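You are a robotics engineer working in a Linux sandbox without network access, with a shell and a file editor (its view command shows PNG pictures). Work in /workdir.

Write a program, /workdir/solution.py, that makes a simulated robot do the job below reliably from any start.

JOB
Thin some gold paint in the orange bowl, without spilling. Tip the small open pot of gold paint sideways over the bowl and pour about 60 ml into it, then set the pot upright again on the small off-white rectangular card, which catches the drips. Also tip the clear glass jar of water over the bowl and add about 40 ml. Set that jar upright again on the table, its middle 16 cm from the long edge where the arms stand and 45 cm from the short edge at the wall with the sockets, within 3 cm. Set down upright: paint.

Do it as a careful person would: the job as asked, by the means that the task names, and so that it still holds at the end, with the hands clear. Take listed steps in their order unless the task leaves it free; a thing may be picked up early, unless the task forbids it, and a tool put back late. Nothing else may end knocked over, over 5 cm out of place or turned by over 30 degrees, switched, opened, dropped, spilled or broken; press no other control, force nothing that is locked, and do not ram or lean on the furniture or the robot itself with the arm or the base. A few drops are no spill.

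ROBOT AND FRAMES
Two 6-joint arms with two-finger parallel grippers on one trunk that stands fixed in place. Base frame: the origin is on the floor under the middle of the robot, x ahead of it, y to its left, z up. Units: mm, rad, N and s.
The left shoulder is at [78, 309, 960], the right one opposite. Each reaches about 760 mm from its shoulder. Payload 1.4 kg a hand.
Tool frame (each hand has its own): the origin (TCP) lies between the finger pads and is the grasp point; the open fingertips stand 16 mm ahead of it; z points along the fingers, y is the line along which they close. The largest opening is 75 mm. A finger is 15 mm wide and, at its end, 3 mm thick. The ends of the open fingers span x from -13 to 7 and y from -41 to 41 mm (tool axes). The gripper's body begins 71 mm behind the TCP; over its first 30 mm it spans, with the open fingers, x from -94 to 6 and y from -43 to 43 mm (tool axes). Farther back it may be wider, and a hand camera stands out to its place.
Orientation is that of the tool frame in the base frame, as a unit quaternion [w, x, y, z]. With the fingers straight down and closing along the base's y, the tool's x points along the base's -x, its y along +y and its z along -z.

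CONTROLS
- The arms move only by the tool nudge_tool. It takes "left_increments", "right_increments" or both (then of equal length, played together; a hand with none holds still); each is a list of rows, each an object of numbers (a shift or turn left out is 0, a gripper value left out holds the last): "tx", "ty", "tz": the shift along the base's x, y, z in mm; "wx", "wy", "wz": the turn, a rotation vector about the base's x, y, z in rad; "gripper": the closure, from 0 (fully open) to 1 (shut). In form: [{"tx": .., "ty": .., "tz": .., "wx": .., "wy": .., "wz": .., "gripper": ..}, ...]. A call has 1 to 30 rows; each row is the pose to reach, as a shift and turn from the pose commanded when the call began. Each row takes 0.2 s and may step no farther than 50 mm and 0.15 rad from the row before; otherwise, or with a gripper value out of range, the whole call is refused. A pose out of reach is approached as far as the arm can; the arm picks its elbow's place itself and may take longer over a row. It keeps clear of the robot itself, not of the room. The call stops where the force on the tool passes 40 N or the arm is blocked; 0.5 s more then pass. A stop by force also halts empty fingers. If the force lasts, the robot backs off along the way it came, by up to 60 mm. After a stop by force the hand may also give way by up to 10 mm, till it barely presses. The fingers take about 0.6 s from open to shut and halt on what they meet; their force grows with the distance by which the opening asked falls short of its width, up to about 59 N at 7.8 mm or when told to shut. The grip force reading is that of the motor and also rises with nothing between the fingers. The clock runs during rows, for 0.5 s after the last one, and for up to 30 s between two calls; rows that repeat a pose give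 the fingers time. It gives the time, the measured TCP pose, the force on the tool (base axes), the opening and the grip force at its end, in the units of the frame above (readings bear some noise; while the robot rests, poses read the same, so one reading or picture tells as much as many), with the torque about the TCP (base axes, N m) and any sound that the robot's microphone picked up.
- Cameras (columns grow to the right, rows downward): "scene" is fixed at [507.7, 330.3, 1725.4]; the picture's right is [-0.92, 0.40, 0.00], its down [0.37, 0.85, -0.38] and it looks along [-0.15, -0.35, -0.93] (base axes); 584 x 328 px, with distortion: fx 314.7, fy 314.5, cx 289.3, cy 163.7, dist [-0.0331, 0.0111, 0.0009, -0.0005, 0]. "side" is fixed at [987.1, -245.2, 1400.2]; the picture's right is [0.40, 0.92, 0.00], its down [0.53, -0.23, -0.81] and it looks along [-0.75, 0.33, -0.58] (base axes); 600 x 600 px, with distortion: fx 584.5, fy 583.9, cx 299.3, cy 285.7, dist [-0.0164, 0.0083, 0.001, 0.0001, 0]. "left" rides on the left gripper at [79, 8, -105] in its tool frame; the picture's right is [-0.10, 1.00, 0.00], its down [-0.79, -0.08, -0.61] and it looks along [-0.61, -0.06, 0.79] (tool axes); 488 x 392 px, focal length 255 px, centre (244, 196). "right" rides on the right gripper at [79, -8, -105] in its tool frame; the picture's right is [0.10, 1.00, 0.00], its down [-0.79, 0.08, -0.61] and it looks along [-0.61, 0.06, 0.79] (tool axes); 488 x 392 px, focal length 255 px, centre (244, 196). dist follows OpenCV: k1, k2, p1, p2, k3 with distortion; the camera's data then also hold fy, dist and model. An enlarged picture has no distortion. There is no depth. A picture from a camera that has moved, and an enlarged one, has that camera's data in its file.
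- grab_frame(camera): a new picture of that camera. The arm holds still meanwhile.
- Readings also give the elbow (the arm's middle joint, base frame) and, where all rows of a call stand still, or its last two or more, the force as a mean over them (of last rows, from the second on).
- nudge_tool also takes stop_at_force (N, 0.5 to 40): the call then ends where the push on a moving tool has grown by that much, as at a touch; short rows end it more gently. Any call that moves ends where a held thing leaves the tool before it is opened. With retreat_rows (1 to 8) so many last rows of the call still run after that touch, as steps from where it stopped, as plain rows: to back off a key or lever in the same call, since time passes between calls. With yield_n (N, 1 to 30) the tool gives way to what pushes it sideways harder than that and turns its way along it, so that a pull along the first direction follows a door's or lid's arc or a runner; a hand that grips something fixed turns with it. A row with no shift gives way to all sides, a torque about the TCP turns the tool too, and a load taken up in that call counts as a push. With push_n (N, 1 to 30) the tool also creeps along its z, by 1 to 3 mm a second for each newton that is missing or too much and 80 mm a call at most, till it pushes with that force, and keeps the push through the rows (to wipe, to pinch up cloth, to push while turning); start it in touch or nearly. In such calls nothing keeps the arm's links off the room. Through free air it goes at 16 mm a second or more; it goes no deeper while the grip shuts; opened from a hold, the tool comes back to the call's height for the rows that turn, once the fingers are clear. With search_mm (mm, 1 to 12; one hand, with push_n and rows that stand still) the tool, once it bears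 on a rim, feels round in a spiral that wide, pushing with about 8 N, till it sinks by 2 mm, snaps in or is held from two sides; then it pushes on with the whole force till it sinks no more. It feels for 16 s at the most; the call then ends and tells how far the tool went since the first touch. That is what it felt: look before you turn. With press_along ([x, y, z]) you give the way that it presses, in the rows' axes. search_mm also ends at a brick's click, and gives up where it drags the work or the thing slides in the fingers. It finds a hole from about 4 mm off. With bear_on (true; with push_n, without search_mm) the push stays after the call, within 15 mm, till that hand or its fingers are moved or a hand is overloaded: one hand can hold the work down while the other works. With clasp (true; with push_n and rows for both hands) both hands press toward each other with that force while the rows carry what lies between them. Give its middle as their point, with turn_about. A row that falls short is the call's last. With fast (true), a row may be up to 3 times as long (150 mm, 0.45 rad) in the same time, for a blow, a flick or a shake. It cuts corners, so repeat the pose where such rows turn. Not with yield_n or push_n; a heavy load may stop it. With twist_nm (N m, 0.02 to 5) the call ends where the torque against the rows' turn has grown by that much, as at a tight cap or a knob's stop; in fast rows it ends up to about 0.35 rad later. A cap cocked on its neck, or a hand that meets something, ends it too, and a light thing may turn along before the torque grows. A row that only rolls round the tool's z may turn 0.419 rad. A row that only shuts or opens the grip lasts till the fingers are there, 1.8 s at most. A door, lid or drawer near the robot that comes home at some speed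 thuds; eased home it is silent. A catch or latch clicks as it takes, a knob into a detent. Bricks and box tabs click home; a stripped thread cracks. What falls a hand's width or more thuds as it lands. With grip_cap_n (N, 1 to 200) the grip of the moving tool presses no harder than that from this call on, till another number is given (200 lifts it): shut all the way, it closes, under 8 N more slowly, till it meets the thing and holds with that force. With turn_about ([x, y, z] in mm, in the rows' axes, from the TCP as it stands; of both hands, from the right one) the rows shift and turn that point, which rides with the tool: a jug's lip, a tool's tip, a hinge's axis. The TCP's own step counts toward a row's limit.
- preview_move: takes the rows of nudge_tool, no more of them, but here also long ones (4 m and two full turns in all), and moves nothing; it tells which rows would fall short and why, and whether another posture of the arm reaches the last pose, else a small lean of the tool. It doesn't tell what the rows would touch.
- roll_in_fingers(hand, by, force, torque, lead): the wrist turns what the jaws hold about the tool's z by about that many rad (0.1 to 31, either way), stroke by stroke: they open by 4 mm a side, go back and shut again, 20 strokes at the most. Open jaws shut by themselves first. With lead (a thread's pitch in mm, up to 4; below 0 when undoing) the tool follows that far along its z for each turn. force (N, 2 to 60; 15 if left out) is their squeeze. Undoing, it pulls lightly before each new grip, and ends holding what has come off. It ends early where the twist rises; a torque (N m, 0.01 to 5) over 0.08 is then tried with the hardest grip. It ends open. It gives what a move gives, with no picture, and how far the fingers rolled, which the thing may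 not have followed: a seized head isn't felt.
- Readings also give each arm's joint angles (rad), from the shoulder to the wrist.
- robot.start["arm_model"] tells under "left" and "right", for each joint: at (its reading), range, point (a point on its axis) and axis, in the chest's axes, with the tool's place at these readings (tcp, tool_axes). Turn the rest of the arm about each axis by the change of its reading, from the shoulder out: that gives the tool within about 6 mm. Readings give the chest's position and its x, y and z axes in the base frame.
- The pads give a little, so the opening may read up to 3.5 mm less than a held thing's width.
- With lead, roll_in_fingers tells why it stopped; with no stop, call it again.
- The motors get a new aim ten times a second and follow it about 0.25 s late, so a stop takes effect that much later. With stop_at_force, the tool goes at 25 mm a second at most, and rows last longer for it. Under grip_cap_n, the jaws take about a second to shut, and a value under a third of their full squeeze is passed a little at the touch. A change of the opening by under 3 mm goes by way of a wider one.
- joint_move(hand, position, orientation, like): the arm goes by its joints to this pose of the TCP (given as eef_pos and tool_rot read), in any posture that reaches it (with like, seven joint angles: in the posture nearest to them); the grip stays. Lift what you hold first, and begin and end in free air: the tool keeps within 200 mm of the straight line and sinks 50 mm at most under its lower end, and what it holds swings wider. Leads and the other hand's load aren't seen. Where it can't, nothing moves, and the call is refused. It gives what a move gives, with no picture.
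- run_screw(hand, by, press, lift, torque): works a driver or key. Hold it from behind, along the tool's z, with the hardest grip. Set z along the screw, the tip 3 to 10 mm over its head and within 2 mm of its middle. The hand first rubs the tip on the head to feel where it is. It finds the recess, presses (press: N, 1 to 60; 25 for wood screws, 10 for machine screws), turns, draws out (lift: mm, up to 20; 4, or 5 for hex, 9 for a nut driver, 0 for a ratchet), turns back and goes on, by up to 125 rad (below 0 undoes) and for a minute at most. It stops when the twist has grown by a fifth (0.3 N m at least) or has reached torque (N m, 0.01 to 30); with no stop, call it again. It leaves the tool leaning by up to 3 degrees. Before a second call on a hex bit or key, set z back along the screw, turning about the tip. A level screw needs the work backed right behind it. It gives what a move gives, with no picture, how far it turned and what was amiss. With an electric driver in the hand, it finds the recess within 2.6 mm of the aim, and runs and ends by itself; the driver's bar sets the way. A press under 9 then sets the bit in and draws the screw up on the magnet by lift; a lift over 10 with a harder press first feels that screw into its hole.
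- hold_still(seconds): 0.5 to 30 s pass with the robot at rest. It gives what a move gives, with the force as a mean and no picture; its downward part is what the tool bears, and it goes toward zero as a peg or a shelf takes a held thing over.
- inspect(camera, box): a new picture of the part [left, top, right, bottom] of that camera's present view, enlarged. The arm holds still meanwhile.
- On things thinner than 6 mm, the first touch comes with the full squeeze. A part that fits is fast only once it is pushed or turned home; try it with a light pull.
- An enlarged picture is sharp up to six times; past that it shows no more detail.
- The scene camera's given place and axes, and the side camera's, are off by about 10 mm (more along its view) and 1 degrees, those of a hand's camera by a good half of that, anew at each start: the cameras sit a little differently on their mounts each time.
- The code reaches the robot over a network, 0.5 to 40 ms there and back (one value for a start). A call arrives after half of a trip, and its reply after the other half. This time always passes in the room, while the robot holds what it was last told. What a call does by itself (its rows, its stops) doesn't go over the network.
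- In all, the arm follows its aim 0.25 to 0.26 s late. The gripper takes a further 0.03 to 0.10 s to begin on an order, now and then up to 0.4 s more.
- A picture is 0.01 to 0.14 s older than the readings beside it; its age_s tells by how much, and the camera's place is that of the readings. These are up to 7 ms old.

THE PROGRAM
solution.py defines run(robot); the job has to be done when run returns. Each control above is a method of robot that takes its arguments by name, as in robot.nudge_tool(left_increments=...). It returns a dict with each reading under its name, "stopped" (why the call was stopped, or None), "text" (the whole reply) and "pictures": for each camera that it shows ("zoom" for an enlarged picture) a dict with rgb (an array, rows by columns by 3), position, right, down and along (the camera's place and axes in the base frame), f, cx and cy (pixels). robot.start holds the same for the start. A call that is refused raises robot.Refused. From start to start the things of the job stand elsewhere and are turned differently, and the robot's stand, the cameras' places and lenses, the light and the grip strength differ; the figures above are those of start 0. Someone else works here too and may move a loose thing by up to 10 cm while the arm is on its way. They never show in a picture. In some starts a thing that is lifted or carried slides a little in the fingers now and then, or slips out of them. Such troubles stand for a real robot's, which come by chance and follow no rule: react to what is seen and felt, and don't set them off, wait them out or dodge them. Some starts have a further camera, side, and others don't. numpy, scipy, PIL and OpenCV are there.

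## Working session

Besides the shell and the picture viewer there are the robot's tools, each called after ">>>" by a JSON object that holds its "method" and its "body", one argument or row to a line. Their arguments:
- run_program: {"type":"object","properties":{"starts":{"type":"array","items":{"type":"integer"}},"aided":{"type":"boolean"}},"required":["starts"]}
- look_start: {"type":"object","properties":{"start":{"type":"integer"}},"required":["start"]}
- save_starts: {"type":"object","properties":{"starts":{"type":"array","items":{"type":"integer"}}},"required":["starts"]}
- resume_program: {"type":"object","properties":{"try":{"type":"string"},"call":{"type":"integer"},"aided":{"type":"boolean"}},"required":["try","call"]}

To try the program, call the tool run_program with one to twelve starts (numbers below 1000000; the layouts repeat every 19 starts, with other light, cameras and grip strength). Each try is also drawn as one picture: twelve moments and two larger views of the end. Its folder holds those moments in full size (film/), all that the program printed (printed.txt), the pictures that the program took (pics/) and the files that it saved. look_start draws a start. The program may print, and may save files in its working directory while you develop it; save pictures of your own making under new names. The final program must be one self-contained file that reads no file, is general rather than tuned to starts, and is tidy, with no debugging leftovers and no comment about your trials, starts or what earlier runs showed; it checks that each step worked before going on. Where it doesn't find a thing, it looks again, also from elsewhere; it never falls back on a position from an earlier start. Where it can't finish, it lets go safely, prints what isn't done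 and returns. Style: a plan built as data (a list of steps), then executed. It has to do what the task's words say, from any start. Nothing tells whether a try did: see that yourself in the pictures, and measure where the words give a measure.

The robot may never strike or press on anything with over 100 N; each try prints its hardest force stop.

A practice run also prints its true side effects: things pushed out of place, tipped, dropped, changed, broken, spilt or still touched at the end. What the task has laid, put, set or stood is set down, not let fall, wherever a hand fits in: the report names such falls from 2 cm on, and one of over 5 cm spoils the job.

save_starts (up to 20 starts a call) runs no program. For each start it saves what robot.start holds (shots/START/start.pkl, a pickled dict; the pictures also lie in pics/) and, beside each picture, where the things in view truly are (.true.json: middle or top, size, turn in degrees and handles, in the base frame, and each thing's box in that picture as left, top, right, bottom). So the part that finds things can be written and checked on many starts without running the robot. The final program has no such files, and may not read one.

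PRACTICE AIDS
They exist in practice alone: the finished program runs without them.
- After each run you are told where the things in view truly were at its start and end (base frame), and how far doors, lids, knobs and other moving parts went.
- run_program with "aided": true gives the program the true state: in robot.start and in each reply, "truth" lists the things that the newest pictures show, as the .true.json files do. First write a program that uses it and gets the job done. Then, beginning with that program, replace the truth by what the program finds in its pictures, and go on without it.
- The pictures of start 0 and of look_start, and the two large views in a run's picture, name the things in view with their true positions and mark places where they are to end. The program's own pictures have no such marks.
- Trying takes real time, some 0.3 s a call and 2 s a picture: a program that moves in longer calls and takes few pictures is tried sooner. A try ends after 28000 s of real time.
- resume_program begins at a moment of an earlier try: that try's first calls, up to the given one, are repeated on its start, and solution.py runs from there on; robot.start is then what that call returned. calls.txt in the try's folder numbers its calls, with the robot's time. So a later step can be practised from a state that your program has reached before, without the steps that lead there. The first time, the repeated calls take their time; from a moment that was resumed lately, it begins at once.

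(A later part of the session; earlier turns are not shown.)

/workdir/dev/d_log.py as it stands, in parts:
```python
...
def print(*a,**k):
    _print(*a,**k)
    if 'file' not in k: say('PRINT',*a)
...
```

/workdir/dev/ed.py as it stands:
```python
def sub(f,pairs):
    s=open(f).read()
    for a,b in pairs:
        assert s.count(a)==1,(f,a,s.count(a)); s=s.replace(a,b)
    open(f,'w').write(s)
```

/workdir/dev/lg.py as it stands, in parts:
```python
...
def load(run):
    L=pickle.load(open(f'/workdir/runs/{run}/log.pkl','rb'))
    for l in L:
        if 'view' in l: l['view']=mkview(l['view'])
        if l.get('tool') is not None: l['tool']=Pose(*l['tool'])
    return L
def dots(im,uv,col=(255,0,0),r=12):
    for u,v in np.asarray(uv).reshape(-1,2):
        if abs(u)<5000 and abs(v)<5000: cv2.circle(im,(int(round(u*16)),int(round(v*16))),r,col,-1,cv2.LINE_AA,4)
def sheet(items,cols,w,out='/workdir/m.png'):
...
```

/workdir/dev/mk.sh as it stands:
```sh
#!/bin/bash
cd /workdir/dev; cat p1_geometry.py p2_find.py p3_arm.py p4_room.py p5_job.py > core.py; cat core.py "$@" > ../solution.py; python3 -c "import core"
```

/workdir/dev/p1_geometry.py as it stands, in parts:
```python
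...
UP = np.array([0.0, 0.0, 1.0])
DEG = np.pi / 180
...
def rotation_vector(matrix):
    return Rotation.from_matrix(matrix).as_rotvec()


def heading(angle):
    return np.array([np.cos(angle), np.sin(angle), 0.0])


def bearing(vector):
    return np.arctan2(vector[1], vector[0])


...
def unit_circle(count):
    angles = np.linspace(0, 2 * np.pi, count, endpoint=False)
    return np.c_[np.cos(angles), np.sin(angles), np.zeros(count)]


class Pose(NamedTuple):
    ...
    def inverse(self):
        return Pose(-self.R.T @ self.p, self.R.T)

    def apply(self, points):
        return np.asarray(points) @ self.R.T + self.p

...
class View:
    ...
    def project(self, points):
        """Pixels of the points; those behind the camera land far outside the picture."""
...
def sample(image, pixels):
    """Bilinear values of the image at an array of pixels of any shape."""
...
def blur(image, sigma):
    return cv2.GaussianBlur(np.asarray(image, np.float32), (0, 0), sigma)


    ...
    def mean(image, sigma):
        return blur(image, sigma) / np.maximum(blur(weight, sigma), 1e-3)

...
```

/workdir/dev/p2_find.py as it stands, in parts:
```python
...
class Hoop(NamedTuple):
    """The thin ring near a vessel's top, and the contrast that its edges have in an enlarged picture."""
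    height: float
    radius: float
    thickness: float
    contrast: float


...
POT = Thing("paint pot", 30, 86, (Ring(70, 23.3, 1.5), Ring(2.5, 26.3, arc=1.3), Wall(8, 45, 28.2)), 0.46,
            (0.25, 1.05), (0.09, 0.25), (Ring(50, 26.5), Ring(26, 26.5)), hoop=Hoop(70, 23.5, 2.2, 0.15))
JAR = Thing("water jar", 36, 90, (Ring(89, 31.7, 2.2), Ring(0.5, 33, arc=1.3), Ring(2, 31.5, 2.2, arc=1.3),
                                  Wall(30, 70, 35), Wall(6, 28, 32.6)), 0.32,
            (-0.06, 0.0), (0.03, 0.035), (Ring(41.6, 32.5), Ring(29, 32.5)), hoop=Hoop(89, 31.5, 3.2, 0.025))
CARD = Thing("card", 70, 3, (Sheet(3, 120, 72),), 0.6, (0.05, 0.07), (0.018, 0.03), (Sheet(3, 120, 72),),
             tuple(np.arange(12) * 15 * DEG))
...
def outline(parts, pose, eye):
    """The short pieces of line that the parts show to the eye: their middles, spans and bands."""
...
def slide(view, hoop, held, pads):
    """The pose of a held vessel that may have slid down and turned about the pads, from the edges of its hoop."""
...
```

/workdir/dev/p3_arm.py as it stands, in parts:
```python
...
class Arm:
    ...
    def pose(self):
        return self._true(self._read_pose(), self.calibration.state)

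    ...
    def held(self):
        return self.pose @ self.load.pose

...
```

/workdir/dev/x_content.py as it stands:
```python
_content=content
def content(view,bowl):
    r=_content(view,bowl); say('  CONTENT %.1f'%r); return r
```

```bash
cd /workdir/dev; cat > t_hoop7.py <<'E'
from lg import *
import sys,glob
drops, turns = np.mgrid[-3:16:0.2, -2:13:0.5].reshape(2, -1)
def land(view,hoop,held,pads):
    axes = Rotation.from_rotvec(np.outer(turns * DEG, [0, -1, 0])).as_matrix()
    shifts = pads - axes @ pads - drops[:, None] * UP
    arcs = hoop.radius * np.array([point for point in unit_circle(44) if abs(point[0]) > 0.45])
    edges = np.vstack([arcs + (hoop.height + side * hoop.thickness / 2) * UP for side in (-1, 1)])
    pixels = view.project(held.apply(edges @ axes.transpose(0, 2, 1) + shifts[:, None]))
    sh=blur(np.log(view.rgb + 12.0), 1.0)
    steps = np.linalg.norm(np.gradient(sh, axis=0), axis=-1)
    out=[]
    for c in (1,0.6):
        V=sample(steps / (steps + c*hoop.contrast), pixels)
        W=V.reshape(len(V),2,-1)
        for S in (V.mean(1),np.sqrt(W[:,0]*W[:,1]).mean(1)):
            for k in (0.003,0.006): out.append(S- k * np.hypot(drops, turns))
    return out
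M={}
for f in sorted(glob.glob('../runs/017_*')):
    run=f.split('/')[-1]; L=load(run)
    for i,l in enumerate(L):
        if l['tag']=='rim':
            th=JAR if l['load'][0]==JAR.name else POT; held=Pose(*l['load'][1])
            R=land(l['view'],th.hoop,held,held.inverse().p)
            b=R[0].argmax(); d0,t0=(0,0) if (run[9:],i)==('43',51) else (drops[b],turns[b])
            near=(abs(turns-t0)<1.1)&(abs(drops-d0)<1.1); far=(abs(turns-t0)>2.1)|(abs(drops-d0)>2.5)
            mg=[S[near].max()-S[far].max() for S in R]
            for m,r in enumerate(mg): M.setdefault((th.name,m),[]).append(r)
            if min(mg)<0.035 or t0>1: print(run[9:],i,th.name[0],'%.1f %.1f:'%(d0,t0),'|'.join('%4.1f %4.1f m%5.3f'%(drops[S.argmax()],turns[S.argmax()],m) for S,m in zip(R,mg)))
for k,v in sorted(M.items()): print(k,np.percentile(v,[0,5,25,50]).round(3))
E
python3 t_hoop7.py
```

```text
43 16 p 0.0 0.0:  0.0  0.0 m0.025| 0.0  0.0 m0.045| 0.0  0.0 m0.031| 0.0  0.0 m0.047| 0.0  0.0 m0.028| 0.0  0.0 m0.047| 0.0  0.0 m0.025| 0.0  0.0 m0.041
43 20 p 2.2 1.5:  2.2  1.5 m0.117| 2.2  1.5 m0.126| 2.2  1.5 m0.161| 2.2  1.5 m0.171| 2.2  1.5 m0.126| 2.2  1.5 m0.136| 2.2  1.5 m0.169| 2.2  1.5 m0.174
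43 32 w 1.8 3.5:  1.8  3.5 m0.061| 1.8  3.5 m0.052| 1.6  3.5 m0.066| 1.6  3.5 m0.056| 1.8  3.5 m0.074| 1.8  3.5 m0.064| 1.6  3.5 m0.083| 1.6  3.5 m0.074
43 51 w 0.0 0.0: -1.2 -2.0 m0.014|-1.2 -2.0 m0.020|-1.2 -2.0 m0.045|-1.2 -2.0 m0.053|-1.2 -2.0 m0.026|-1.2 -2.0 m0.034|-1.2 -2.0 m0.065|-1.2 -2.0 m0.072
49 20 p 0.8 3.0:  0.8  3.0 m0.054| 0.8  3.0 m0.076| 1.0  2.5 m0.046| 1.0  2.5 m0.069| 1.0  2.5 m0.044| 1.0  2.5 m0.067| 1.0  2.5 m0.041| 1.0  2.5 m0.065
49 41 w 1.2 3.0:  1.2  3.0 m0.141| 1.2  3.0 m0.137| 1.2  3.0 m0.151| 1.2  3.0 m0.148| 1.2  3.0 m0.137| 1.2  3.0 m0.133| 1.2  3.0 m0.149| 1.2  3.0 m0.145
54 20 p 1.6 2.5:  1.6  2.5 m0.048| 1.6  2.5 m0.058| 1.8  2.5 m0.056| 1.8  2.5 m0.063| 1.8  2.5 m0.053| 1.8  2.5 m0.062| 1.8  2.5 m0.062| 1.8  2.5 m0.070
54 22 p -0.4 4.5: -0.4  4.5 m0.044|-0.4  4.5 m0.037|-0.2  4.5 m0.054|-0.2  4.5 m0.047|-0.2  4.5 m0.044|-0.2  4.5 m0.037|-0.2  4.5 m0.055|-0.2  4.5 m0.048
54 36 w 1.8 2.5:  1.8  2.5 m0.066| 1.8  2.5 m0.079| 2.0  2.5 m0.075| 2.0  2.5 m0.088| 1.8  2.5 m0.064| 1.8  2.5 m0.078| 2.0  2.5 m0.075| 2.0  2.5 m0.088
72 24 p 0.0 0.0:  0.0  0.0 m0.046| 0.0  0.0 m0.072| 0.0  0.0 m0.026| 0.0  0.0 m0.052| 0.0  0.0 m0.035| 0.0  0.0 m0.061| 0.0  0.0 m0.017| 0.0  0.0 m0.043
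72 53 w 0.4 1.5:  0.4  1.5 m0.063| 0.4  1.5 m0.067| 0.4  1.5 m0.071| 0.4  1.5 m0.085| 0.4  1.5 m0.065| 0.4  1.5 m0.069| 0.4  1.5 m0.070| 0.4  1.5 m0.085
('paint pot', 0) [0.025 0.047 0.074 0.11 ]
('paint pot', 1) [0.037 0.06  0.086 0.122]
('paint pot', 2) [0.026 0.046 0.074 0.11 ]
('paint pot', 3) [0.047 0.054 0.085 0.128]
('paint pot', 4) [0.028 0.044 0.069 0.1  ]
('paint pot', 5) [0.037 0.061 0.079 0.109]
('paint pot', 6) [0.017 0.041 0.073 0.103]
('paint pot', 7) [0.041 0.051 0.081 0.112]
('water jar', 0) [0.014 0.052 0.081 0.114]
('water jar', 1) [0.02  0.054 0.087 0.122]
('water jar', 2) [0.045 0.053 0.084 0.13 ]
('water jar', 3) [0.053 0.059 0.093 0.138]
('water jar', 4) [0.026 0.064 0.078 0.124]
('water jar', 5) [0.034 0.069 0.09  0.133]
('water jar', 6) [0.065 0.066 0.089 0.149]
('water jar', 7) [0.071 0.073 0.095 0.155]
```

```bash
cd /workdir/dev; cat > t_hoop8.py <<'E'
from lg import *
import sys,glob
drops, turns = np.mgrid[-6:16:0.2, -8:13:0.5].reshape(2, -1)
def land(view,hoop,held,pads,rho,lim,c,draw=False):
    axes = Rotation.from_rotvec(np.outer(turns * DEG, [0, -1, 0])).as_matrix()
    shifts = pads - axes @ pads - drops[:, None] * UP
    around = np.array([point for point in unit_circle(44) if abs(point[0]) > lim])
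    core = hoop.radius*around + hoop.height*UP
    out=np.cross(np.cross(UP,around),core-held.inverse().apply(view.pose.p)); out*=rho/np.linalg.norm(out,axis=1)[:,None]
    edges=np.vstack([core+out,core-out])
    pixels = view.project(held.apply(edges @ axes.transpose(0, 2, 1) + shifts[:, None]))
    sh=blur(np.log(view.rgb + 12.0), 1.0)
    steps = np.linalg.norm(np.gradient(sh, axis=0), axis=-1)
    V=sample(steps / (steps + c*hoop.contrast), pixels)
    W=V.reshape(len(V),2,-1)
    S=np.sqrt(W[:,0]*W[:,1]).mean(1)- 0.005 * np.hypot(drops, turns)
    return S,pixels
M={}; items=[]
P=[(r,l,c) for r in (1.6,1.8,2.0,2.2) for l,c in ((0.3,0.6),)]
for f in sorted(glob.glob('../runs/017_*')):
    run=f.split('/')[-1]; L=load(run)
    for i,l in enumerate(L):
        if l['tag']=='rim' and l['load'][0]==JAR.name:
            th=JAR ; held=Pose(*l['load'][1])
            R=[land(l['view'],th.hoop,held,held.inverse().p,*p) for p in P]
            o=slide(l['view'],th.hoop,held,held.inverse().p); d=held.inverse()@o; pads=held.inverse().p
            d0,t0=(0,0) if (run[9:],i)==('43',51) else (-(d.apply(pads)-pads)[2],-rotation_vector(d.R)[1]/DEG)
            near=(abs(turns-t0)<1.1)&(abs(drops-d0)<1.1); far=(abs(turns-t0)>2.1)|(abs(drops-d0)>2.5)
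            mg=[S[near].max()-S[far].max() for S,_ in R]
            for m,r in enumerate(mg): M.setdefault(P[m],[]).append((r,R[m][0].max(),turns[R[m][0].argmax()]-t0))
            if min(mg)<0.035 or t0>1: print(run[9:],i,th.name[0],'%.1f %.1f:'%(d0,t0),'|'.join('%4.1f %4.1f m%5.3f'%(drops[S.argmax()],turns[S.argmax()],m) for (S,_),m in zip(R,mg)))
            if (run[9:],i) in (('43',49),('43',51),('54',36),('41',36)):
                im=l['view'].rgb.copy(); S,px=R[1]; dots(im,px[S.argmax()],(255,0,0),16); items.append((run[9:]+' %d'%i,im))
for k,v in sorted(M.items()): v=np.array(v); print(k,np.percentile(v[:,0],[0,5,25,50]).round(3),v[:,1:].mean(0).round(3))
sheet(items,2,730)
E
python3 t_hoop8.py
```

```text
41 34 w 0.2 0.5:  0.0  0.0 m0.212|-0.2  0.0 m0.202|-0.4 -0.5 m0.068|-0.6 -0.5 m0.005
41 36 w -0.2 -0.5: -0.4 -0.5 m0.115|-0.4 -0.5 m0.146| 0.2  0.5 m0.044| 0.4  1.5 m0.001
41 38 w 0.2 0.0: -0.2  0.0 m0.110|-0.2  0.0 m0.121|-0.4 -0.5 m0.018|-2.2 -4.5 m-0.071
41 40 w -0.0 0.0: -0.2  0.0 m0.253|-0.2  0.0 m0.253|-0.6 -0.5 m0.095|-0.8 -1.0 m0.007
43 30 w -0.4 0.0: -0.4  0.0 m0.127|-0.8 -0.5 m0.142|-0.8 -0.5 m0.094|-3.4 -4.5 m-0.016
43 32 w 1.8 3.5:  1.8  3.5 m0.141| 1.6  3.5 m0.173| 1.4  3.5 m0.110|-2.2 -1.5 m-0.005
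43 38 w -1.8 -0.5: -1.8 -0.5 m0.122|-2.0 -1.0 m0.139|-2.2 -1.0 m0.111|-3.0  2.0 m-0.003
43 40 w -0.0 -0.0:  0.0  0.0 m0.113|-0.2 -0.5 m0.129|-0.4 -0.5 m0.061|-3.4 -4.5 m-0.024
43 42 w 0.2 -0.0:  0.0 -0.5 m0.095|-0.2 -0.5 m0.065|-0.4 -0.5 m0.048|-3.6 -1.0 m-0.045
43 44 w -0.0 -0.0: -0.2  0.0 m0.098|-0.4 -0.5 m0.111|-0.6 -0.5 m0.085|-1.4  2.5 m-0.005
43 46 w -0.6 -0.5: -0.6 -0.5 m0.111|-1.0 -0.5 m0.132|-1.0 -0.5 m0.131|-0.6 -5.5 m-0.020
43 51 w 0.0 0.0: -1.4 -2.0 m0.004|-1.4 -1.5 m-0.002|-1.8 -2.0 m-0.012|-2.6  2.0 m-0.058
49 33 w 0.6 -0.0:  0.6  0.0 m0.280| 0.6  0.0 m0.234| 0.4 -0.5 m0.111| 0.0  0.0 m0.030
49 35 w -0.0 -0.0:  0.0  0.0 m0.259| 0.0  0.0 m0.222|-0.2 -0.5 m0.077|-0.6  0.0 m0.017
49 37 w 0.2 -0.0:  0.0  0.0 m0.204|-0.2 -0.5 m0.198|-0.2 -0.5 m0.079|-3.6  1.0 m-0.006
49 39 w -0.2 0.5: -0.2  0.0 m0.157|-0.2  0.0 m0.169|-0.4 -0.5 m0.079| 0.6  1.0 m0.024
49 41 w 1.2 3.0:  1.0  3.0 m0.221| 1.0  3.0 m0.280| 1.0  3.0 m0.151|-1.8 -2.0 m-0.003
49 43 w -0.0 -0.0: -0.2  0.0 m0.159|-0.2  0.0 m0.185|-0.2  0.0 m0.053| 0.2 -2.5 m-0.007
54 30 w -0.6 -0.5: -0.6 -0.5 m0.174|-0.6 -0.5 m0.172|-0.8 -0.5 m0.077|-1.2 -1.0 m0.030
54 32 w -0.0 -0.0:  0.0  0.0 m0.170| 0.0  0.0 m0.170| 0.0  0.0 m0.080| 0.0 -1.0 m0.009
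54 34 w -0.0 1.0: -0.2  0.5 m0.208|-0.2  0.5 m0.231|-0.2  0.5 m0.156|-0.6  0.0 m0.054
54 36 w 1.8 2.5:  2.2  2.5 m0.097| 2.0  2.5 m0.143| 2.0  2.5 m0.170| 1.8  2.5 m0.051
54 38 w 0.4 0.5:  0.4  0.0 m0.108| 0.4  0.0 m0.142| 0.2  0.0 m0.087|-2.8 12.5 m-0.047
54 40 w -0.0 0.0: -0.2 -0.5 m0.098|-0.2 -0.5 m0.098|-0.2 -0.5 m0.039|-3.8 12.5 m-0.082
62 30 w -0.6 0.5: -0.6  0.0 m0.112|-0.8 -0.5 m0.148|-0.8 -0.5 m0.079|-1.2 -0.5 m0.018
62 32 w -0.0 -0.0:  0.0 -1.0 m0.112|-0.2 -1.0 m0.138|-0.4 -1.0 m0.086|-0.8 -2.0 m-0.024
62 34 w -0.2 -0.5: -0.2 -0.5 m0.181|-0.4 -1.0 m0.186|-0.4 -1.0 m0.103|-0.6 -2.0 m0.001
62 36 w 0.2 0.0:  0.2  0.0 m0.167|-0.2 -0.5 m0.187|-0.2 -0.5 m0.096|-0.8 -1.5 m0.013
62 38 w -0.0 0.0:  0.0  0.0 m0.190|-0.4 -0.5 m0.246|-0.4 -0.5 m0.117|-0.6 -1.5 m0.021
62 40 w -0.2 0.0: -0.4 -0.5 m0.101|-0.4 -0.5 m0.134|-0.4 -0.5 m0.078|-0.8 -2.0 m-0.047
72 49 w -0.2 0.0: -0.2  0.0 m0.095|-0.4  0.0 m0.060|-0.4 -0.5 m0.025|-0.4 -1.5 m-0.004
72 53 w 0.4 1.5:  0.4  1.5 m0.100| 0.6  1.5 m0.102| 0.0  0.5 m0.052|-0.4  0.5 m0.010
72 55 w -0.2 -0.5:  0.0  0.0 m0.108| 0.2  0.0 m0.099| 0.2  0.0 m0.050|-5.8 12.5 m-0.009
(1.6, 0.3, 0.6) [0.004 0.094 0.108 0.13 ] [ 0.639 -0.213]
(1.8, 0.3, 0.6) [-0.002  0.065  0.131  0.153] [ 0.639 -0.313]
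(2.0, 0.3, 0.6) [-0.012  0.025  0.066  0.086] [ 0.525 -0.45 ]
(2.2, 0.3, 0.6) [-0.082 -0.058 -0.01   0.003] [ 0.42  -0.113]
```

View /workdir/m.png

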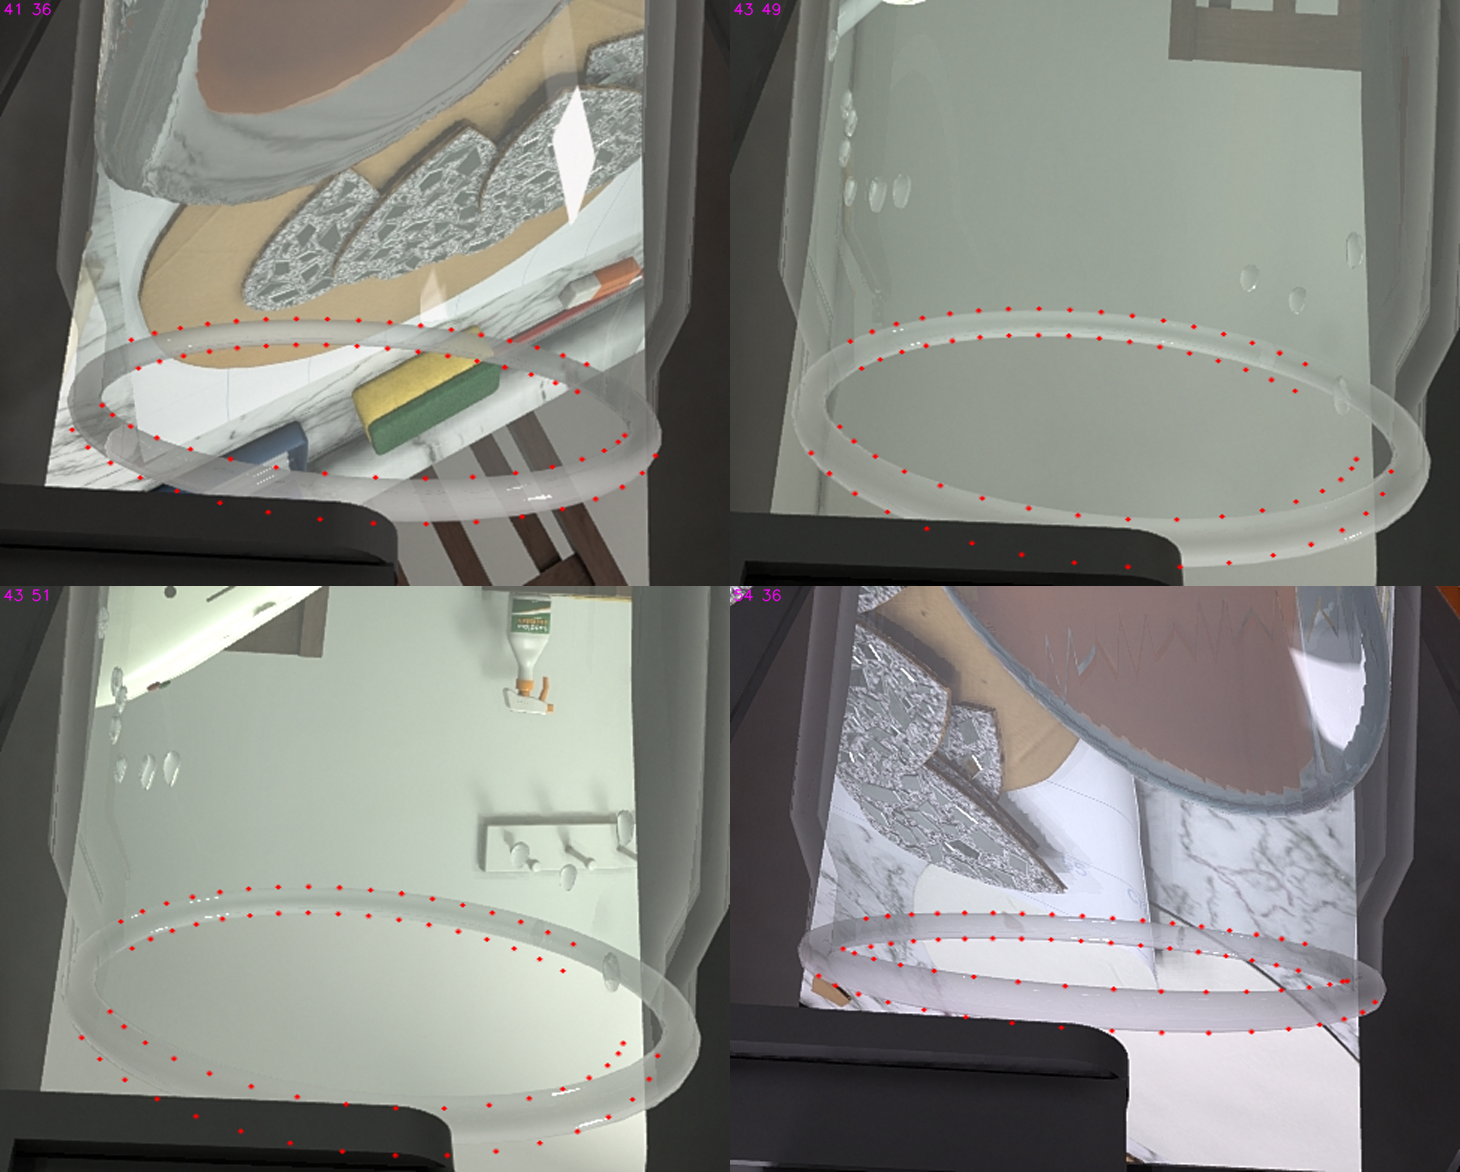

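```bash
cd /workdir/dev; cat > t_hoop9.py <<'E'
from lg import *
import sys,glob,time
def grid(**spans):
    names='x y z a b c'.split()
    axes=[np.arange(*spans[n]) if n in spans else [0.0] for n in names]
    return np.stack(np.meshgrid(*axes),-1).reshape(-1,6)
SEAT=grid(x=(-8,8.1,0.8),y=(-2.1,2.2,0.7),z=(-4,4.1,0.2))
SLID=grid(z=(-16,3,0.2),b=(-13,3,0.5))
def fitr(view,hoop,held,offs,rho,c,k,lim=0.3):
    pads=held.inverse().p
    axes = Rotation.from_rotvec(offs[:,3:]*DEG).as_matrix()
    shifts = pads - axes @ pads + offs[:,:3]
    around = np.array([point for point in unit_circle(44) if abs(point[0]) > lim])
    core = hoop.radius*around + hoop.height*UP
    out=np.cross(np.cross(UP,around),core-held.inverse().apply(view.pose.p)); out*=rho/np.linalg.norm(out,axis=1)[:,None]
    edges=np.vstack([core+out,core-out])
    pixels = view.project(held.apply(edges @ axes.transpose(0, 2, 1) + shifts[:, None]))
    sh=blur(np.log(view.rgb + 12.0), 1.0)
    steps = np.linalg.norm(np.gradient(sh, axis=0), axis=-1)
    W=sample(steps / (steps + c), pixels).reshape(len(offs),2,-1)
    S0=np.sqrt(W.prod(1)).mean(1); S=S0- k * np.linalg.norm(offs,axis=1)
    b=S.argmax(); far=np.abs(offs-offs[b]).max(1)>2.1
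    return held@Pose(shifts[b],axes[b]),offs[b],S0[b],S[b]-S[far].max(),pixels[b]
PAR={'w':(1.7,0.015),'p':(float(sys.argv[1]),float(sys.argv[2]))}
items=[]; M={}
for f in sorted(glob.glob('../runs/017_*')):
    run=f.split('/')[-1]; L=load(run); line=''
    for i,l in enumerate(L):
        if l['tag']=='rim' and l['load'][0][0] in sys.argv[3]:
            th=JAR if l['load'][0]==JAR.name else POT; n=th.name[0]
            first=L[i-1]['tag'].endswith('pick_up>check_hold') and not L[i-2]['tag']=='rim'
            if first: held=Pose(*l['load'][1]); line+='\n'+run[9:]+n
            held,o,s,m,px=fitr(l['view'],th.hoop,held,SEAT if first else SLID,*PAR[n],0.004)
            M.setdefault((n,first),[]).append((s,m))
            line+=(' [%.1f %.1f %.1f s%.2f]'%(*o[:3],s) if first else ' (%.1f %.1f s%.2f m%.2f)'%(-o[2],-o[4],s,m))
            if first and len(items)<6: im=l['view'].rgb.copy(); dots(im,px,(255,0,0),14); items.append((run[9:]+' %d'%i,im))
    print(line,end='')
print()
for k,v in M.items(): print(k,np.mean(v,0).round(3),np.min(v,0).round(3))
sheet(items,3,540)
E
python3 t_hoop9.py 1.1 0.15 w;  python3 t_hoop9.py 1.1 0.15 p
```

```text
41w [-0.0 -0.0 0.0 s0.77] (0.0 -0.0 s0.75 m0.24) (-0.2 -0.0 s0.74 m0.22) (0.0 -0.0 s0.72 m0.14) (0.0 -0.0 s0.58 m0.16) (0.2 -0.0 s0.75 m0.29)
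43w [-1.6 -0.0 0.0 s0.58] (1.6 4.0 s0.55 m0.18)
43w [-3.2 -0.0 0.6 s0.71] (0.0 -0.0 s0.69 m0.22) (-0.2 -0.0 s0.59 m0.16) (0.2 -0.0 s0.80 m0.19) (-0.6 -0.5 s0.70 m0.18) (-0.8 -0.0 s0.58 m0.12) (-0.8 -1.5 s0.40 m0.03)
49w [-0.0 -0.0 -0.6 s0.80] (0.0 -0.0 s0.77 m0.27) (0.0 -0.0 s0.72 m0.21) (0.0 -0.0 s0.80 m0.21) (1.0 3.5 s0.82 m0.27) (0.0 -0.0 s0.63 m0.20)
54w [-2.4 -0.7 0.0 s0.63] (0.0 -0.0 s0.56 m0.14) (-0.2 0.5 s0.77 m0.21) (2.0 3.0 s0.75 m0.13) (0.0 -0.0 s0.66 m0.14) (0.0 -0.0 s0.63 m0.10)
62w [-0.8 -0.0 0.4 s0.56] (0.0 -0.0 s0.53 m0.14) (-0.2 -0.0 s0.70 m0.22) (0.0 -0.0 s0.77 m0.24) (0.0 -0.0 s0.74 m0.26) (0.0 -0.0 s0.58 m0.18)
72w [-0.8 -0.0 0.4 s0.71]
72w [-2.4 -0.0 0.6 s0.72] (0.0 -0.0 s0.70 m0.21) (0.0 0.5 s0.62 m0.12) (0.0 -0.5 s0.77 m0.19) (0.8 2.0 s0.62 m0.14) (-0.2 -0.0 s0.59 m0.13)
('w', True) [0.686 0.062] [0.56  0.012]
('w', False) [0.673 0.183] [0.399 0.029]

41p [3.2 -1.4 -0.2 s0.63] (0.0 -0.0 s0.64 m0.12) (0.0 0.5 s0.65 m0.12) (0.0 -0.0 s0.66 m0.08) (0.0 -0.0 s0.53 m0.07) (0.0 -0.0 s0.60 m0.09) (0.0 -0.0 s0.62 m0.10)
43p [1.6 -0.7 0.2 s0.62] (0.0 -0.0 s0.60 m0.12) (0.0 -0.0 s0.58 m0.11) (0.0 -0.0 s0.54 m0.04) (0.2 -0.0 s0.62 m0.09) (2.2 1.5 s0.59 m0.14) (0.0 -0.0 s0.49 m0.11)
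49p [4.8 -0.7 -1.0 s0.64] (0.0 -0.0 s0.63 m0.17) (0.0 -0.0 s0.60 m0.16) (0.0 -0.0 s0.56 m0.14) (0.0 -0.0 s0.60 m0.16) (1.2 3.0 s0.62 m0.05) (0.0 -0.0 s0.62 m0.05) (0.0 -0.0 s0.57 m0.05)
54p [4.0 -0.7 0.2 s0.67] (0.0 0.5 s0.68 m0.21) (0.0 -0.0 s0.68 m0.22) (0.0 -0.0 s0.58 m0.17) (0.0 -0.5 s0.71 m0.22) (2.0 3.0 s0.60 m0.06) (0.0 4.5 s0.60 m0.10)
62p [3.2 -0.0 1.0 s0.64] (0.0 -0.0 s0.63 m0.22) (0.0 -0.0 s0.63 m0.22) (0.0 -0.0 s0.54 m0.17) (0.2 -0.0 s0.60 m0.19) (-0.2 -0.0 s0.61 m0.20) (-0.2 -0.0 s0.61 m0.21)
72p [3.2 -0.7 1.2 s0.64]
72p [4.0 -1.4 1.2 s0.63] (0.0 -0.0 s0.64 m0.10) (0.0 -0.0 s0.63 m0.08) (0.0 -0.0 s0.68 m0.10) (0.0 -0.0 s0.55 m0.04) (-0.2 0.5 s0.61 m0.08) (0.0 -0.5 s0.64 m0.07) (0.0 -0.0 s0.63 m0.08)
('p', True) [0.64  0.005] [0.624 0.001]
('p', False) [0.609 0.124] [0.487 0.039]
```

View /workdir/m.png

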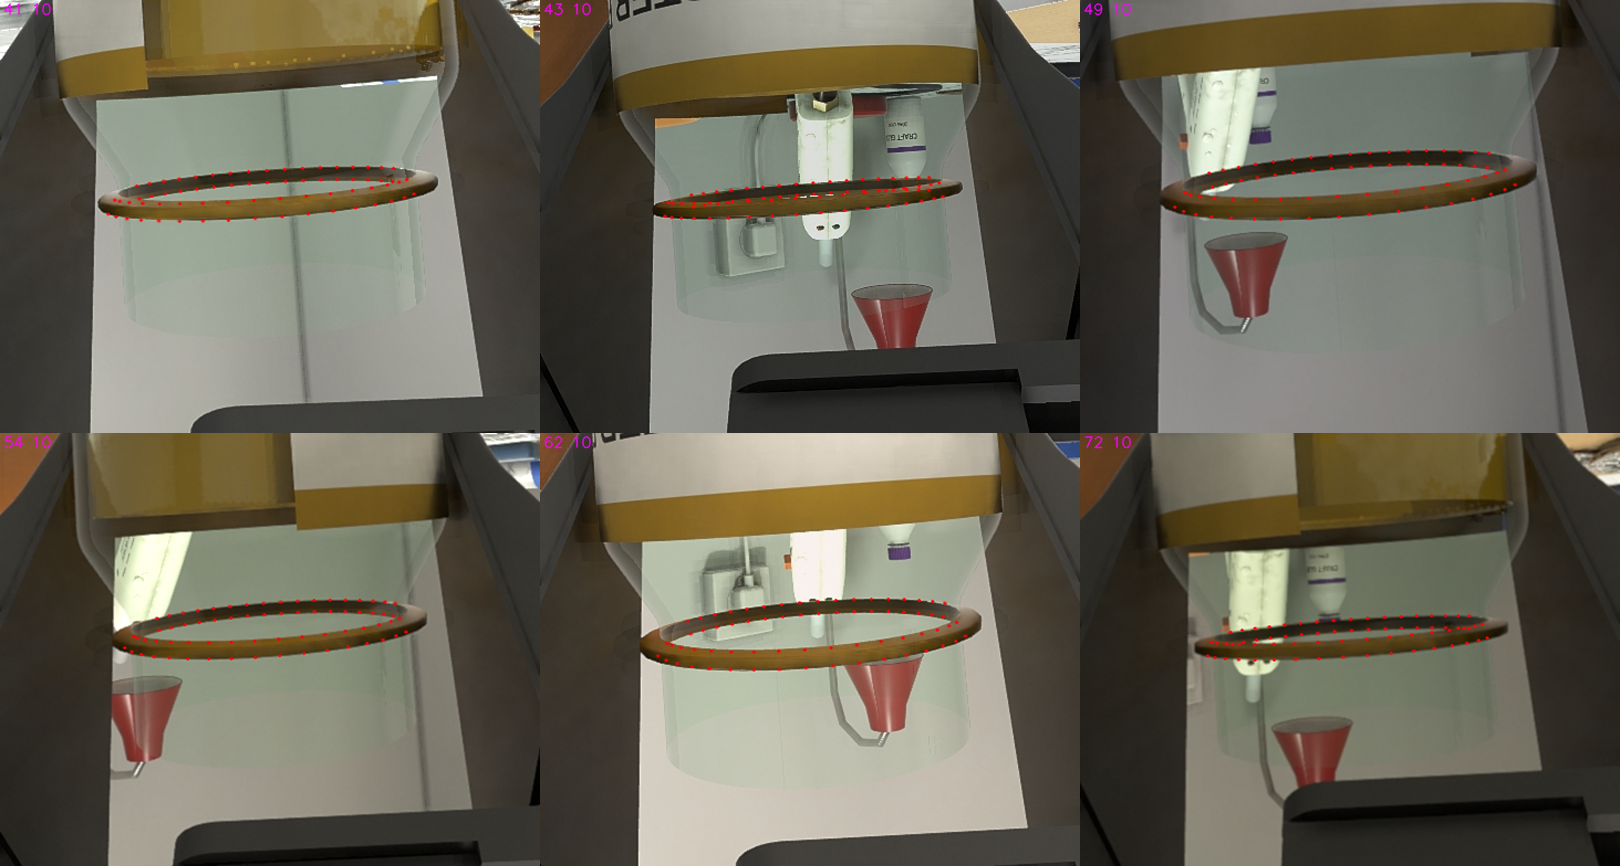

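```bash
cd /workdir/dev; sed -i 's/SEAT if first else SLID,\*PAR\[n\],0.004/SLID,*PAR[n],0.005/; s/^SLID=.*/SLID=grid(z=(-16,3.01,0.2),b=(-13,2.01,0.5))/; s/first else .(%.1f %.1f s/False else '"'"' (%.1f %.1f s/' t_hoop9.py; grep -n "line+=(" t_hoop9.py | cut -c1-150; sed -i "s/if first else ' (%.1f/if False else ' (%.1f/" t_hoop9.py; python3 t_hoop9.py 1.1 0.15 wp; python3 t_hoop9.py 1.2 0.2 p
```

```text
35:            line+=(' [%.1f %.1f %.1f s%.2f]'%(*o[:3],s) if first else ' (%.1f %.1f s%.2f m%.2f)'%(-o[2],-o[4],s,m))

41p (0.6 0.5 s0.64 m0.15) (0.0 -0.0 s0.66 m0.16) (0.0 -0.0 s0.68 m0.17) (0.0 -0.0 s0.68 m0.12) (0.0 -0.0 s0.56 m0.10) (-0.2 -0.0 s0.60 m0.09) (0.0 -0.0 s0.62 m0.11)
41w (0.0 -0.0 s0.77 m0.28) (0.0 -0.0 s0.75 m0.26) (-0.2 -0.0 s0.74 m0.28) (0.0 -0.0 s0.72 m0.14) (0.0 -0.0 s0.58 m0.24) (0.2 -0.0 s0.75 m0.31)
43p (0.0 -0.0 s0.61 m0.15) (0.0 -0.0 s0.57 m0.09) (0.0 -0.0 s0.57 m0.10) (0.0 -0.0 s0.54 m0.04) (0.0 -0.0 s0.60 m0.10) (2.2 1.5 s0.59 m0.15) (0.0 -0.0 s0.49 m0.14)
43w (-0.6 -0.5 s0.55 m0.16) (1.8 4.0 s0.52 m0.16)
43w (-2.0 -1.0 s0.63 m0.13) (0.0 -0.0 s0.60 m0.13) (0.0 -0.0 s0.51 m0.11) (0.0 -0.0 s0.68 m0.08) (-0.6 -0.0 s0.60 m0.10) (-0.6 -0.0 s0.55 m0.12) (-1.0 -1.5 s0.41 m0.05)
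49p (1.6 0.5 s0.64 m0.20) (0.0 -0.0 s0.63 m0.20) (0.0 -0.0 s0.60 m0.19) (0.2 -0.0 s0.54 m0.13) (-0.2 -0.0 s0.61 m0.16) (0.8 3.0 s0.62 m0.03) (0.0 -0.0 s0.62 m0.04) (0.0 -0.0 s0.60 m0.06)
49w (0.6 -0.0 s0.80 m0.29) (0.0 -0.0 s0.77 m0.27) (0.0 -0.0 s0.72 m0.25) (0.0 -0.0 s0.80 m0.21) (1.0 3.5 s0.82 m0.26) (0.0 -0.0 s0.63 m0.23)
54p (0.4 0.5 s0.66 m0.19) (0.0 -0.0 s0.66 m0.20) (0.0 -0.0 s0.67 m0.22) (0.0 -0.0 s0.55 m0.15) (0.0 -0.0 s0.70 m0.21) (1.8 2.5 s0.59 m0.06) (-0.4 4.5 s0.59 m0.07)
54w (-0.6 -0.5 s0.64 m0.20) (0.0 -0.0 s0.59 m0.23) (-0.2 0.5 s0.76 m0.22) (2.2 3.0 s0.73 m0.11) (0.2 -0.0 s0.67 m0.17) (-0.2 0.5 s0.62 m0.09)
62p (-0.4 0.5 s0.64 m0.23) (0.0 -0.0 s0.65 m0.24) (0.0 -0.0 s0.64 m0.24) (-0.2 -0.0 s0.54 m0.18) (0.2 -0.0 s0.63 m0.24) (-0.2 -0.0 s0.63 m0.24) (0.0 -0.0 s0.62 m0.24)
62w (-0.6 -0.0 s0.56 m0.14) (0.0 -0.0 s0.53 m0.19) (-0.4 -0.5 s0.68 m0.23) (0.0 -0.0 s0.74 m0.18) (0.2 -0.0 s0.70 m0.25) (-0.2 -0.0 s0.55 m0.16)
72p (-1.0 0.5 s0.64 m0.11)
72p (-0.8 0.5 s0.61 m0.09) (0.0 -0.0 s0.62 m0.10) (0.0 -0.0 s0.61 m0.08) (0.0 -0.0 s0.65 m0.09) (0.0 -0.0 s0.54 m0.03) (-0.2 -0.0 s0.61 m0.07) (0.0 -0.0 s0.63 m0.08) (0.0 -0.0 s0.63 m0.09)
72w (-0.6 -0.0 s0.68 m0.19)
72w (-1.4 -0.5 s0.70 m0.19) (0.0 -0.0 s0.67 m0.17) (0.2 0.5 s0.58 m0.07) (-0.2 -0.5 s0.74 m0.12) (0.6 2.0 s0.59 m0.10) (0.4 0.5 s0.58 m0.12)
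('p', True) [0.635 0.16 ] [0.606 0.088]
('p', False) [0.609 0.132] [0.487 0.026]
('w', True) [0.666 0.198] [0.553 0.132]
('w', False) [0.652 0.176] [0.405 0.053]

41p (0.6 0.5 s0.59 m0.16) (0.0 -0.0 s0.60 m0.17) (0.0 -0.0 s0.61 m0.18) (0.0 -0.0 s0.61 m0.14) (0.0 -0.0 s0.52 m0.12) (0.0 -0.0 s0.56 m0.13) (-0.2 -0.0 s0.57 m0.13)
43p (-0.2 0.5 s0.54 m0.15) (0.0 -0.0 s0.51 m0.11) (0.0 -0.0 s0.50 m0.11) (0.0 -0.0 s0.48 m0.04) (0.2 -0.5 s0.54 m0.10) (2.2 1.5 s0.53 m0.15) (0.0 -0.0 s0.41 m0.15)
49p (1.6 0.5 s0.59 m0.19) (0.0 -0.0 s0.58 m0.20) (0.0 -0.0 s0.55 m0.19) (0.2 -0.0 s0.52 m0.15) (-0.2 -0.0 s0.55 m0.15) (1.0 3.0 s0.57 m0.07) (0.0 -0.0 s0.57 m0.09) (-0.2 -0.0 s0.54 m0.09)
54p (0.4 0.5 s0.61 m0.18) (0.0 -0.0 s0.62 m0.20) (0.0 -0.0 s0.63 m0.22) (0.0 -0.0 s0.50 m0.17) (0.0 -0.0 s0.65 m0.21) (1.8 3.0 s0.54 m0.11) (-0.4 4.5 s0.51 m0.07)
62p (-0.4 0.5 s0.62 m0.24) (0.0 -0.0 s0.64 m0.27) (0.0 -0.0 s0.63 m0.27) (0.0 -0.0 s0.52 m0.21) (0.0 -0.0 s0.61 m0.25) (-0.2 -0.0 s0.62 m0.26) (0.0 -0.0 s0.61 m0.26)
72p (-1.0 0.5 s0.56 m0.09)
72p (-0.8 0.5 s0.54 m0.09) (0.0 -0.0 s0.55 m0.09) (0.0 -0.0 s0.54 m0.09) (0.0 -0.0 s0.58 m0.07) (0.0 -0.0 s0.47 m0.02) (-0.2 -0.0 s0.54 m0.06) (0.0 -0.0 s0.56 m0.07) (-0.2 -0.0 s0.56 m0.09)
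('p', True) [0.58  0.158] [0.54 0.09]
('p', False) [0.558 0.144] [0.413 0.019]
```

```bash
cd /workdir/dev; cat > e3.py <<'E'
from ed import sub
sub('p2_find.py',[
('''    """The thin ring near a vessel's top, and the contrast that its edges have in an enlarged picture."""
    height: float
    radius: float
    thickness: float
''','''    """The thin, round ring near a vessel's top, and the contrast that its edges have in an enlarged picture."""
    height: float
    radius: float
    tube: float
'''),
('Hoop(70, 23.5, 2.2, 0.15)','Hoop(70, 23.5, 1.15, 0.17)'),
('Hoop(89, 31.5, 3.2, 0.025)','Hoop(89, 31.5, 1.7, 0.015)'),
('np.mgrid[-6:16:0.2, -8:13:0.5]','np.mgrid[-3:16:0.2, -2:13:0.5]'),
('''    arcs = hoop.radius * np.array([point for point in unit_circle(44) if abs(point[0]) > 0.45])
    edges = np.vstack([arcs + (hoop.height + side * hoop.thickness / 2) * UP for side in (-1, 1)])
    pixels = view.project(held.apply(edges @ axes.transpose(0, 2, 1) + shifts[:, None]))
    steps = np.linalg.norm(np.gradient(blur(np.log(view.rgb + 12.0), 1.0), axis=0), axis=-1)
    best = np.argmax(sample(steps / (steps + hoop.contrast), pixels).mean(1) - 0.003 * np.hypot(drops, turns))
''','''    around = np.array([point for point in unit_circle(44) if abs(point[0]) > 0.3])
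    core = hoop.radius * around + hoop.height * UP
    aside = np.cross(np.cross(UP, around), core - held.inverse().apply(view.pose.p))
    aside *= hoop.tube / np.linalg.norm(aside, axis=1, keepdims=True)
    steps = np.linalg.norm(np.gradient(blur(np.log(view.rgb + 12.0), 1.0), axis=0), axis=-1)
    inner, outer = (sample(steps, view.project(held.apply(edge @ axes.transpose(0, 2, 1) + shifts[:, None])))
                    for edge in (core - aside, core + aside))
    scores = np.sqrt(inner / (inner + hoop.contrast) * outer / (outer + hoop.contrast)).mean(1)
    best = np.argmax(scores - 0.005 * np.hypot(drops, turns))
'''),
])
E
python3 e3.py; ./mk.sh d_log.py x_content.py
cat > t_jl.py <<'E'
from lg import *
import sys
items=[]
for run in sys.argv[1:]:
    L=load(run)
    J=[i for i,l in enumerate(L) if l['side']=='right' and l['load'] and l['tag'].endswith('gauge>check_hold')]
    for i in (J[0],J[-1]):
        l=L[i]; v=l['view']; r=L[i+1]; h0=Pose(*r['load'][1]); h=slide(r['view'],JAR.hoop,h0,h0.inverse().p); held=l['tool']@h
        heights=np.arange(60,-6,-0.125); eye=held.inverse().apply(v.pose.p)
        around=np.array([heading(bearing(eye)+t) for t in np.linspace(-75,75,130)*DEG])
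        im=sample(v.rgb,v.project(held.apply(33*around+heights[:,None,None]*UP))).copy()
        for h in range(0,60,5): im[int((60-h)*8),:(14 if h%10==0 else 7)]=(255,0,0); im[int((60-h)*8),-7:]=(255,0,0)
        items.append((f'{run[9:]} {held.tilt/DEG:.1f}',im))
sheet(items,12,130)
E
python3 t_jl.py 017_start{41,43,49,54,62,72}
```

```text
(no output)
```

View /workdir/m.png

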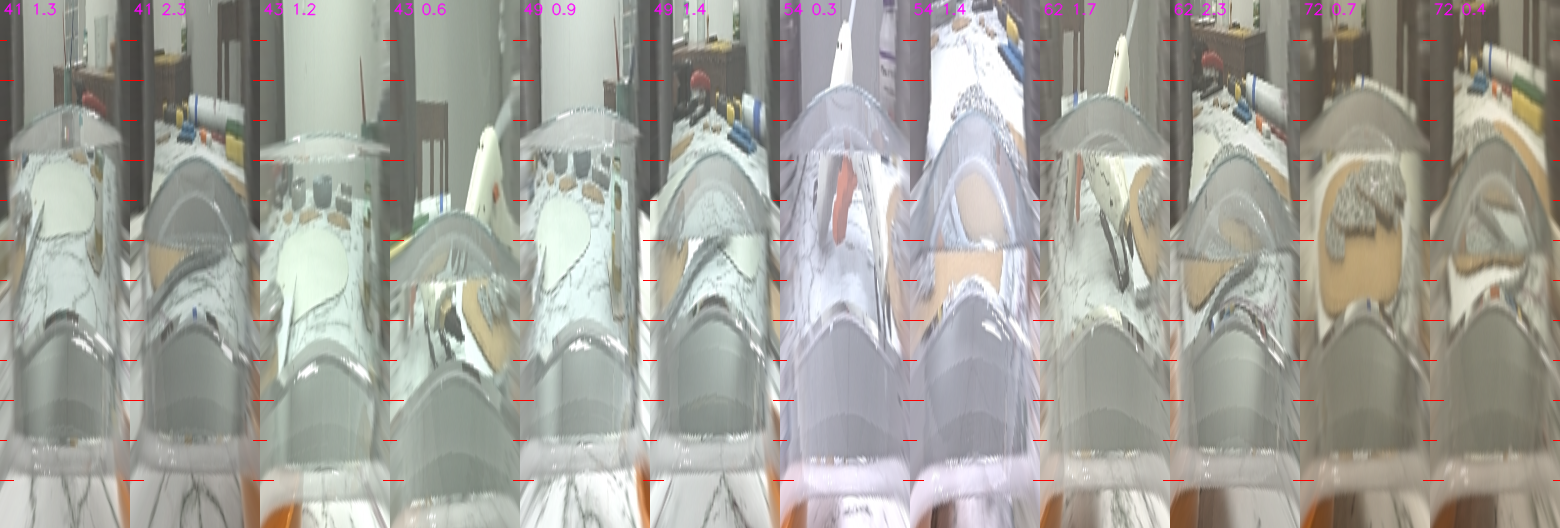

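```bash
cd /workdir/dev; grep -B4 -A2 "HUNT card" ../runs/017_start{49,72}/log.txt | cut -c1-200;  grep "fit glimpse \['card" ../runs/01[5-7]*/log.txt | cut -c1-120; cat > t_a.py <<'E'
from lg import *
items=[]
for run,I in (('49',(19,22)),('72',(25,27))),:
    pass
for run in ('49','72','41'):
    L=load('017_start'+run)
    for i in [i for i,l in enumerate(L) if l['tag']=='set_down>check_hold' and l['side']=='left'][:2 if run!='41' else 1]:
        l=L[i]; v=l['view']; im=v.rgb.copy()
        b=Pose(*l['places']['card']); dots(im,v.project(outline(CARD.parts,b,v.pose.p)[0]),(0,0,255)); items.append((f'{run} {i}',im))
sheet(items,3,540)
E
sed -i '3,4d' t_a.py; python3 t_a.py
```

```text
../runs/017_start49/log.txt- 433 137.3   move l 28 [385. 308. 881.] err [ 1.8 -0.2  4.6] lat -0.5 [-0.3 -0.4 -0.2] F [2.1, -1.2, -0.2] 57.3
../runs/017_start49/log.txt- 436 137.3 look 19 set_down>check_hold 11 True gap 57.3 ves [387.3 303.8 878.5] 1.2 [([370.0, 307.0, 881.0], 3)]
../runs/017_start49/log.txt- 440 137.3   SLIDE drop 0.8 turn 3.0 tilt 3.8 z 877.7
../runs/017_start49/log.txt- 443 137.3   fit glimpse ['card'] 21 [-2.7  2.   0. ] 0.49
../runs/017_start49/log.txt: 443 137.3 HUNT card
../runs/017_start49/log.txt- 453 142.9   move l 7 [423. 408. 948.] err [-1.4 -0.2  1. ] lat 0.2 [ 0.2 -0.3  0.5] F [-3.1, -1.2, -3.2] 57.3
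../runs/017_start49/log.txt- 501 142.9 note {'water jar': array([ 345.7, -270.8]), 'bowl': array([499.1, -54. ]), 'card': array([447.4, 319.6])}
--
../runs/017_start72/log.txt- 697 166.2   move l 23 [410. 276. 874.] err [-0.7 -1.3 -0.4] lat -1.3 [0.2 0.4 0. ] F [2.9, -1.2, -2.6] 58.4
../runs/017_start72/log.txt- 701 166.2 look 25 set_down>check_hold 16 True gap 58.4 ves [409.9 272.7 874. ] 0.2 [([409.0, 263.0, 874.0], 0)]
../runs/017_start72/log.txt- 706 166.2   SLIDE drop -0.2 turn 0.0 tilt 0.2 z 874.2
../runs/017_start72/log.txt- 708 166.2   fit glimpse ['card'] 21 [ 1. -0.  0.] 0.36
../runs/017_start72/log.txt: 708 166.2 HUNT card
../runs/017_start72/log.txt- 723 171.1   move l 8 [423. 406. 939.] err [-1.5 -2.7 -4.2] lat -2.1 [-0.1  0.4 -0.1] F [0.3, -0.6, -4.7] 58.4
../runs/017_start72/log.txt- 766 171.1 note {'water jar': array([ 407.2, -259.2]), 'bowl': array([510.4, -81.6]), 'card': array([473.9, 272.5])}
../runs/015_start114/log.txt: 420 132.2   fit glimpse ['card'] 21 [-1.2  0.6  0. ] 0.87
../runs/015_start117/log.txt: 685 135.5   fit glimpse ['card'] 21 [-1.1  0.4  0. ] 0.89
../runs/015_start122/log.txt: 669 129.8   fit glimpse ['card'] 21 [-1.8  2.4  0. ] 0.74
../runs/015_start126/log.txt: 692 133.0   fit glimpse ['card'] 21 [-6.7 -8.8  0. ] 0.69
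../runs/015_start130/log.txt: 431 132.8   fit glimpse ['card'] 21 [-3.6  3.2  0. ] 0.65
../runs/015_start132/log.txt: 427 133.6   fit glimpse ['card'] 21 [-2.5 -0.3  0. ] 0.68
../runs/016_start114/log.txt: 385 129.7   fit glimpse ['card'] 21 [-1.2  0.4  0. ] 0.85
../runs/016_start126/log.txt: 564 133.9   fit glimpse ['card'] 21 [-7.1 -8.6  0. ] 0.69
../runs/016_start47/log.txt: 398 130.6   fit glimpse ['card'] 21 [-1.3  0.9  0. ] 0.49
../runs/016_start47/log.txt: 488 161.5   fit glimpse ['card'] 21 [7.1 4.9 0. ] 0.54
../runs/016_start83/log.txt: 448 129.4   fit glimpse ['card'] 21 [-3.   1.9  0. ] 0.78
../runs/016_start83/log.txt: 563 179.9   fit glimpse ['card'] 21 [ 0.  -0.5  0. ] 0.8
../runs/016_start96/log.txt: 418 131.0   fit glimpse ['card'] 21 [-1.5  0.   0. ] 0.6
../runs/017_start41/log.txt: 581 133.8   fit glimpse ['card'] 21 [0.5 2.  0. ] 0.82
../runs/017_start43/log.txt: 383 128.6   fit glimpse ['card'] 21 [-0.9  1.5  0. ] 0.68
../runs/017_start49/log.txt: 443 137.3   fit glimpse ['card'] 21 [-2.7  2.   0. ] 0.49
../runs/017_start49/log.txt: 574 175.2   fit glimpse ['card'] 21 [-1.7 -0.6  0. ] 0.58
../runs/017_start54/log.txt: 426 134.0   fit glimpse ['card'] 21 [-0.4  1.5  0. ] 0.79
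../runs/017_start62/log.txt: 381 127.4   fit glimpse ['card'] 21 [-1.3  2.1  0. ] 0.87
../runs/017_start72/log.txt: 708 166.2   fit glimpse ['card'] 21 [ 1. -0.  0.] 0.36
../runs/017_start72/log.txt: 864 200.4   fit glimpse ['card'] 21 [ 2.2 -0.6  0. ] 0.38
```

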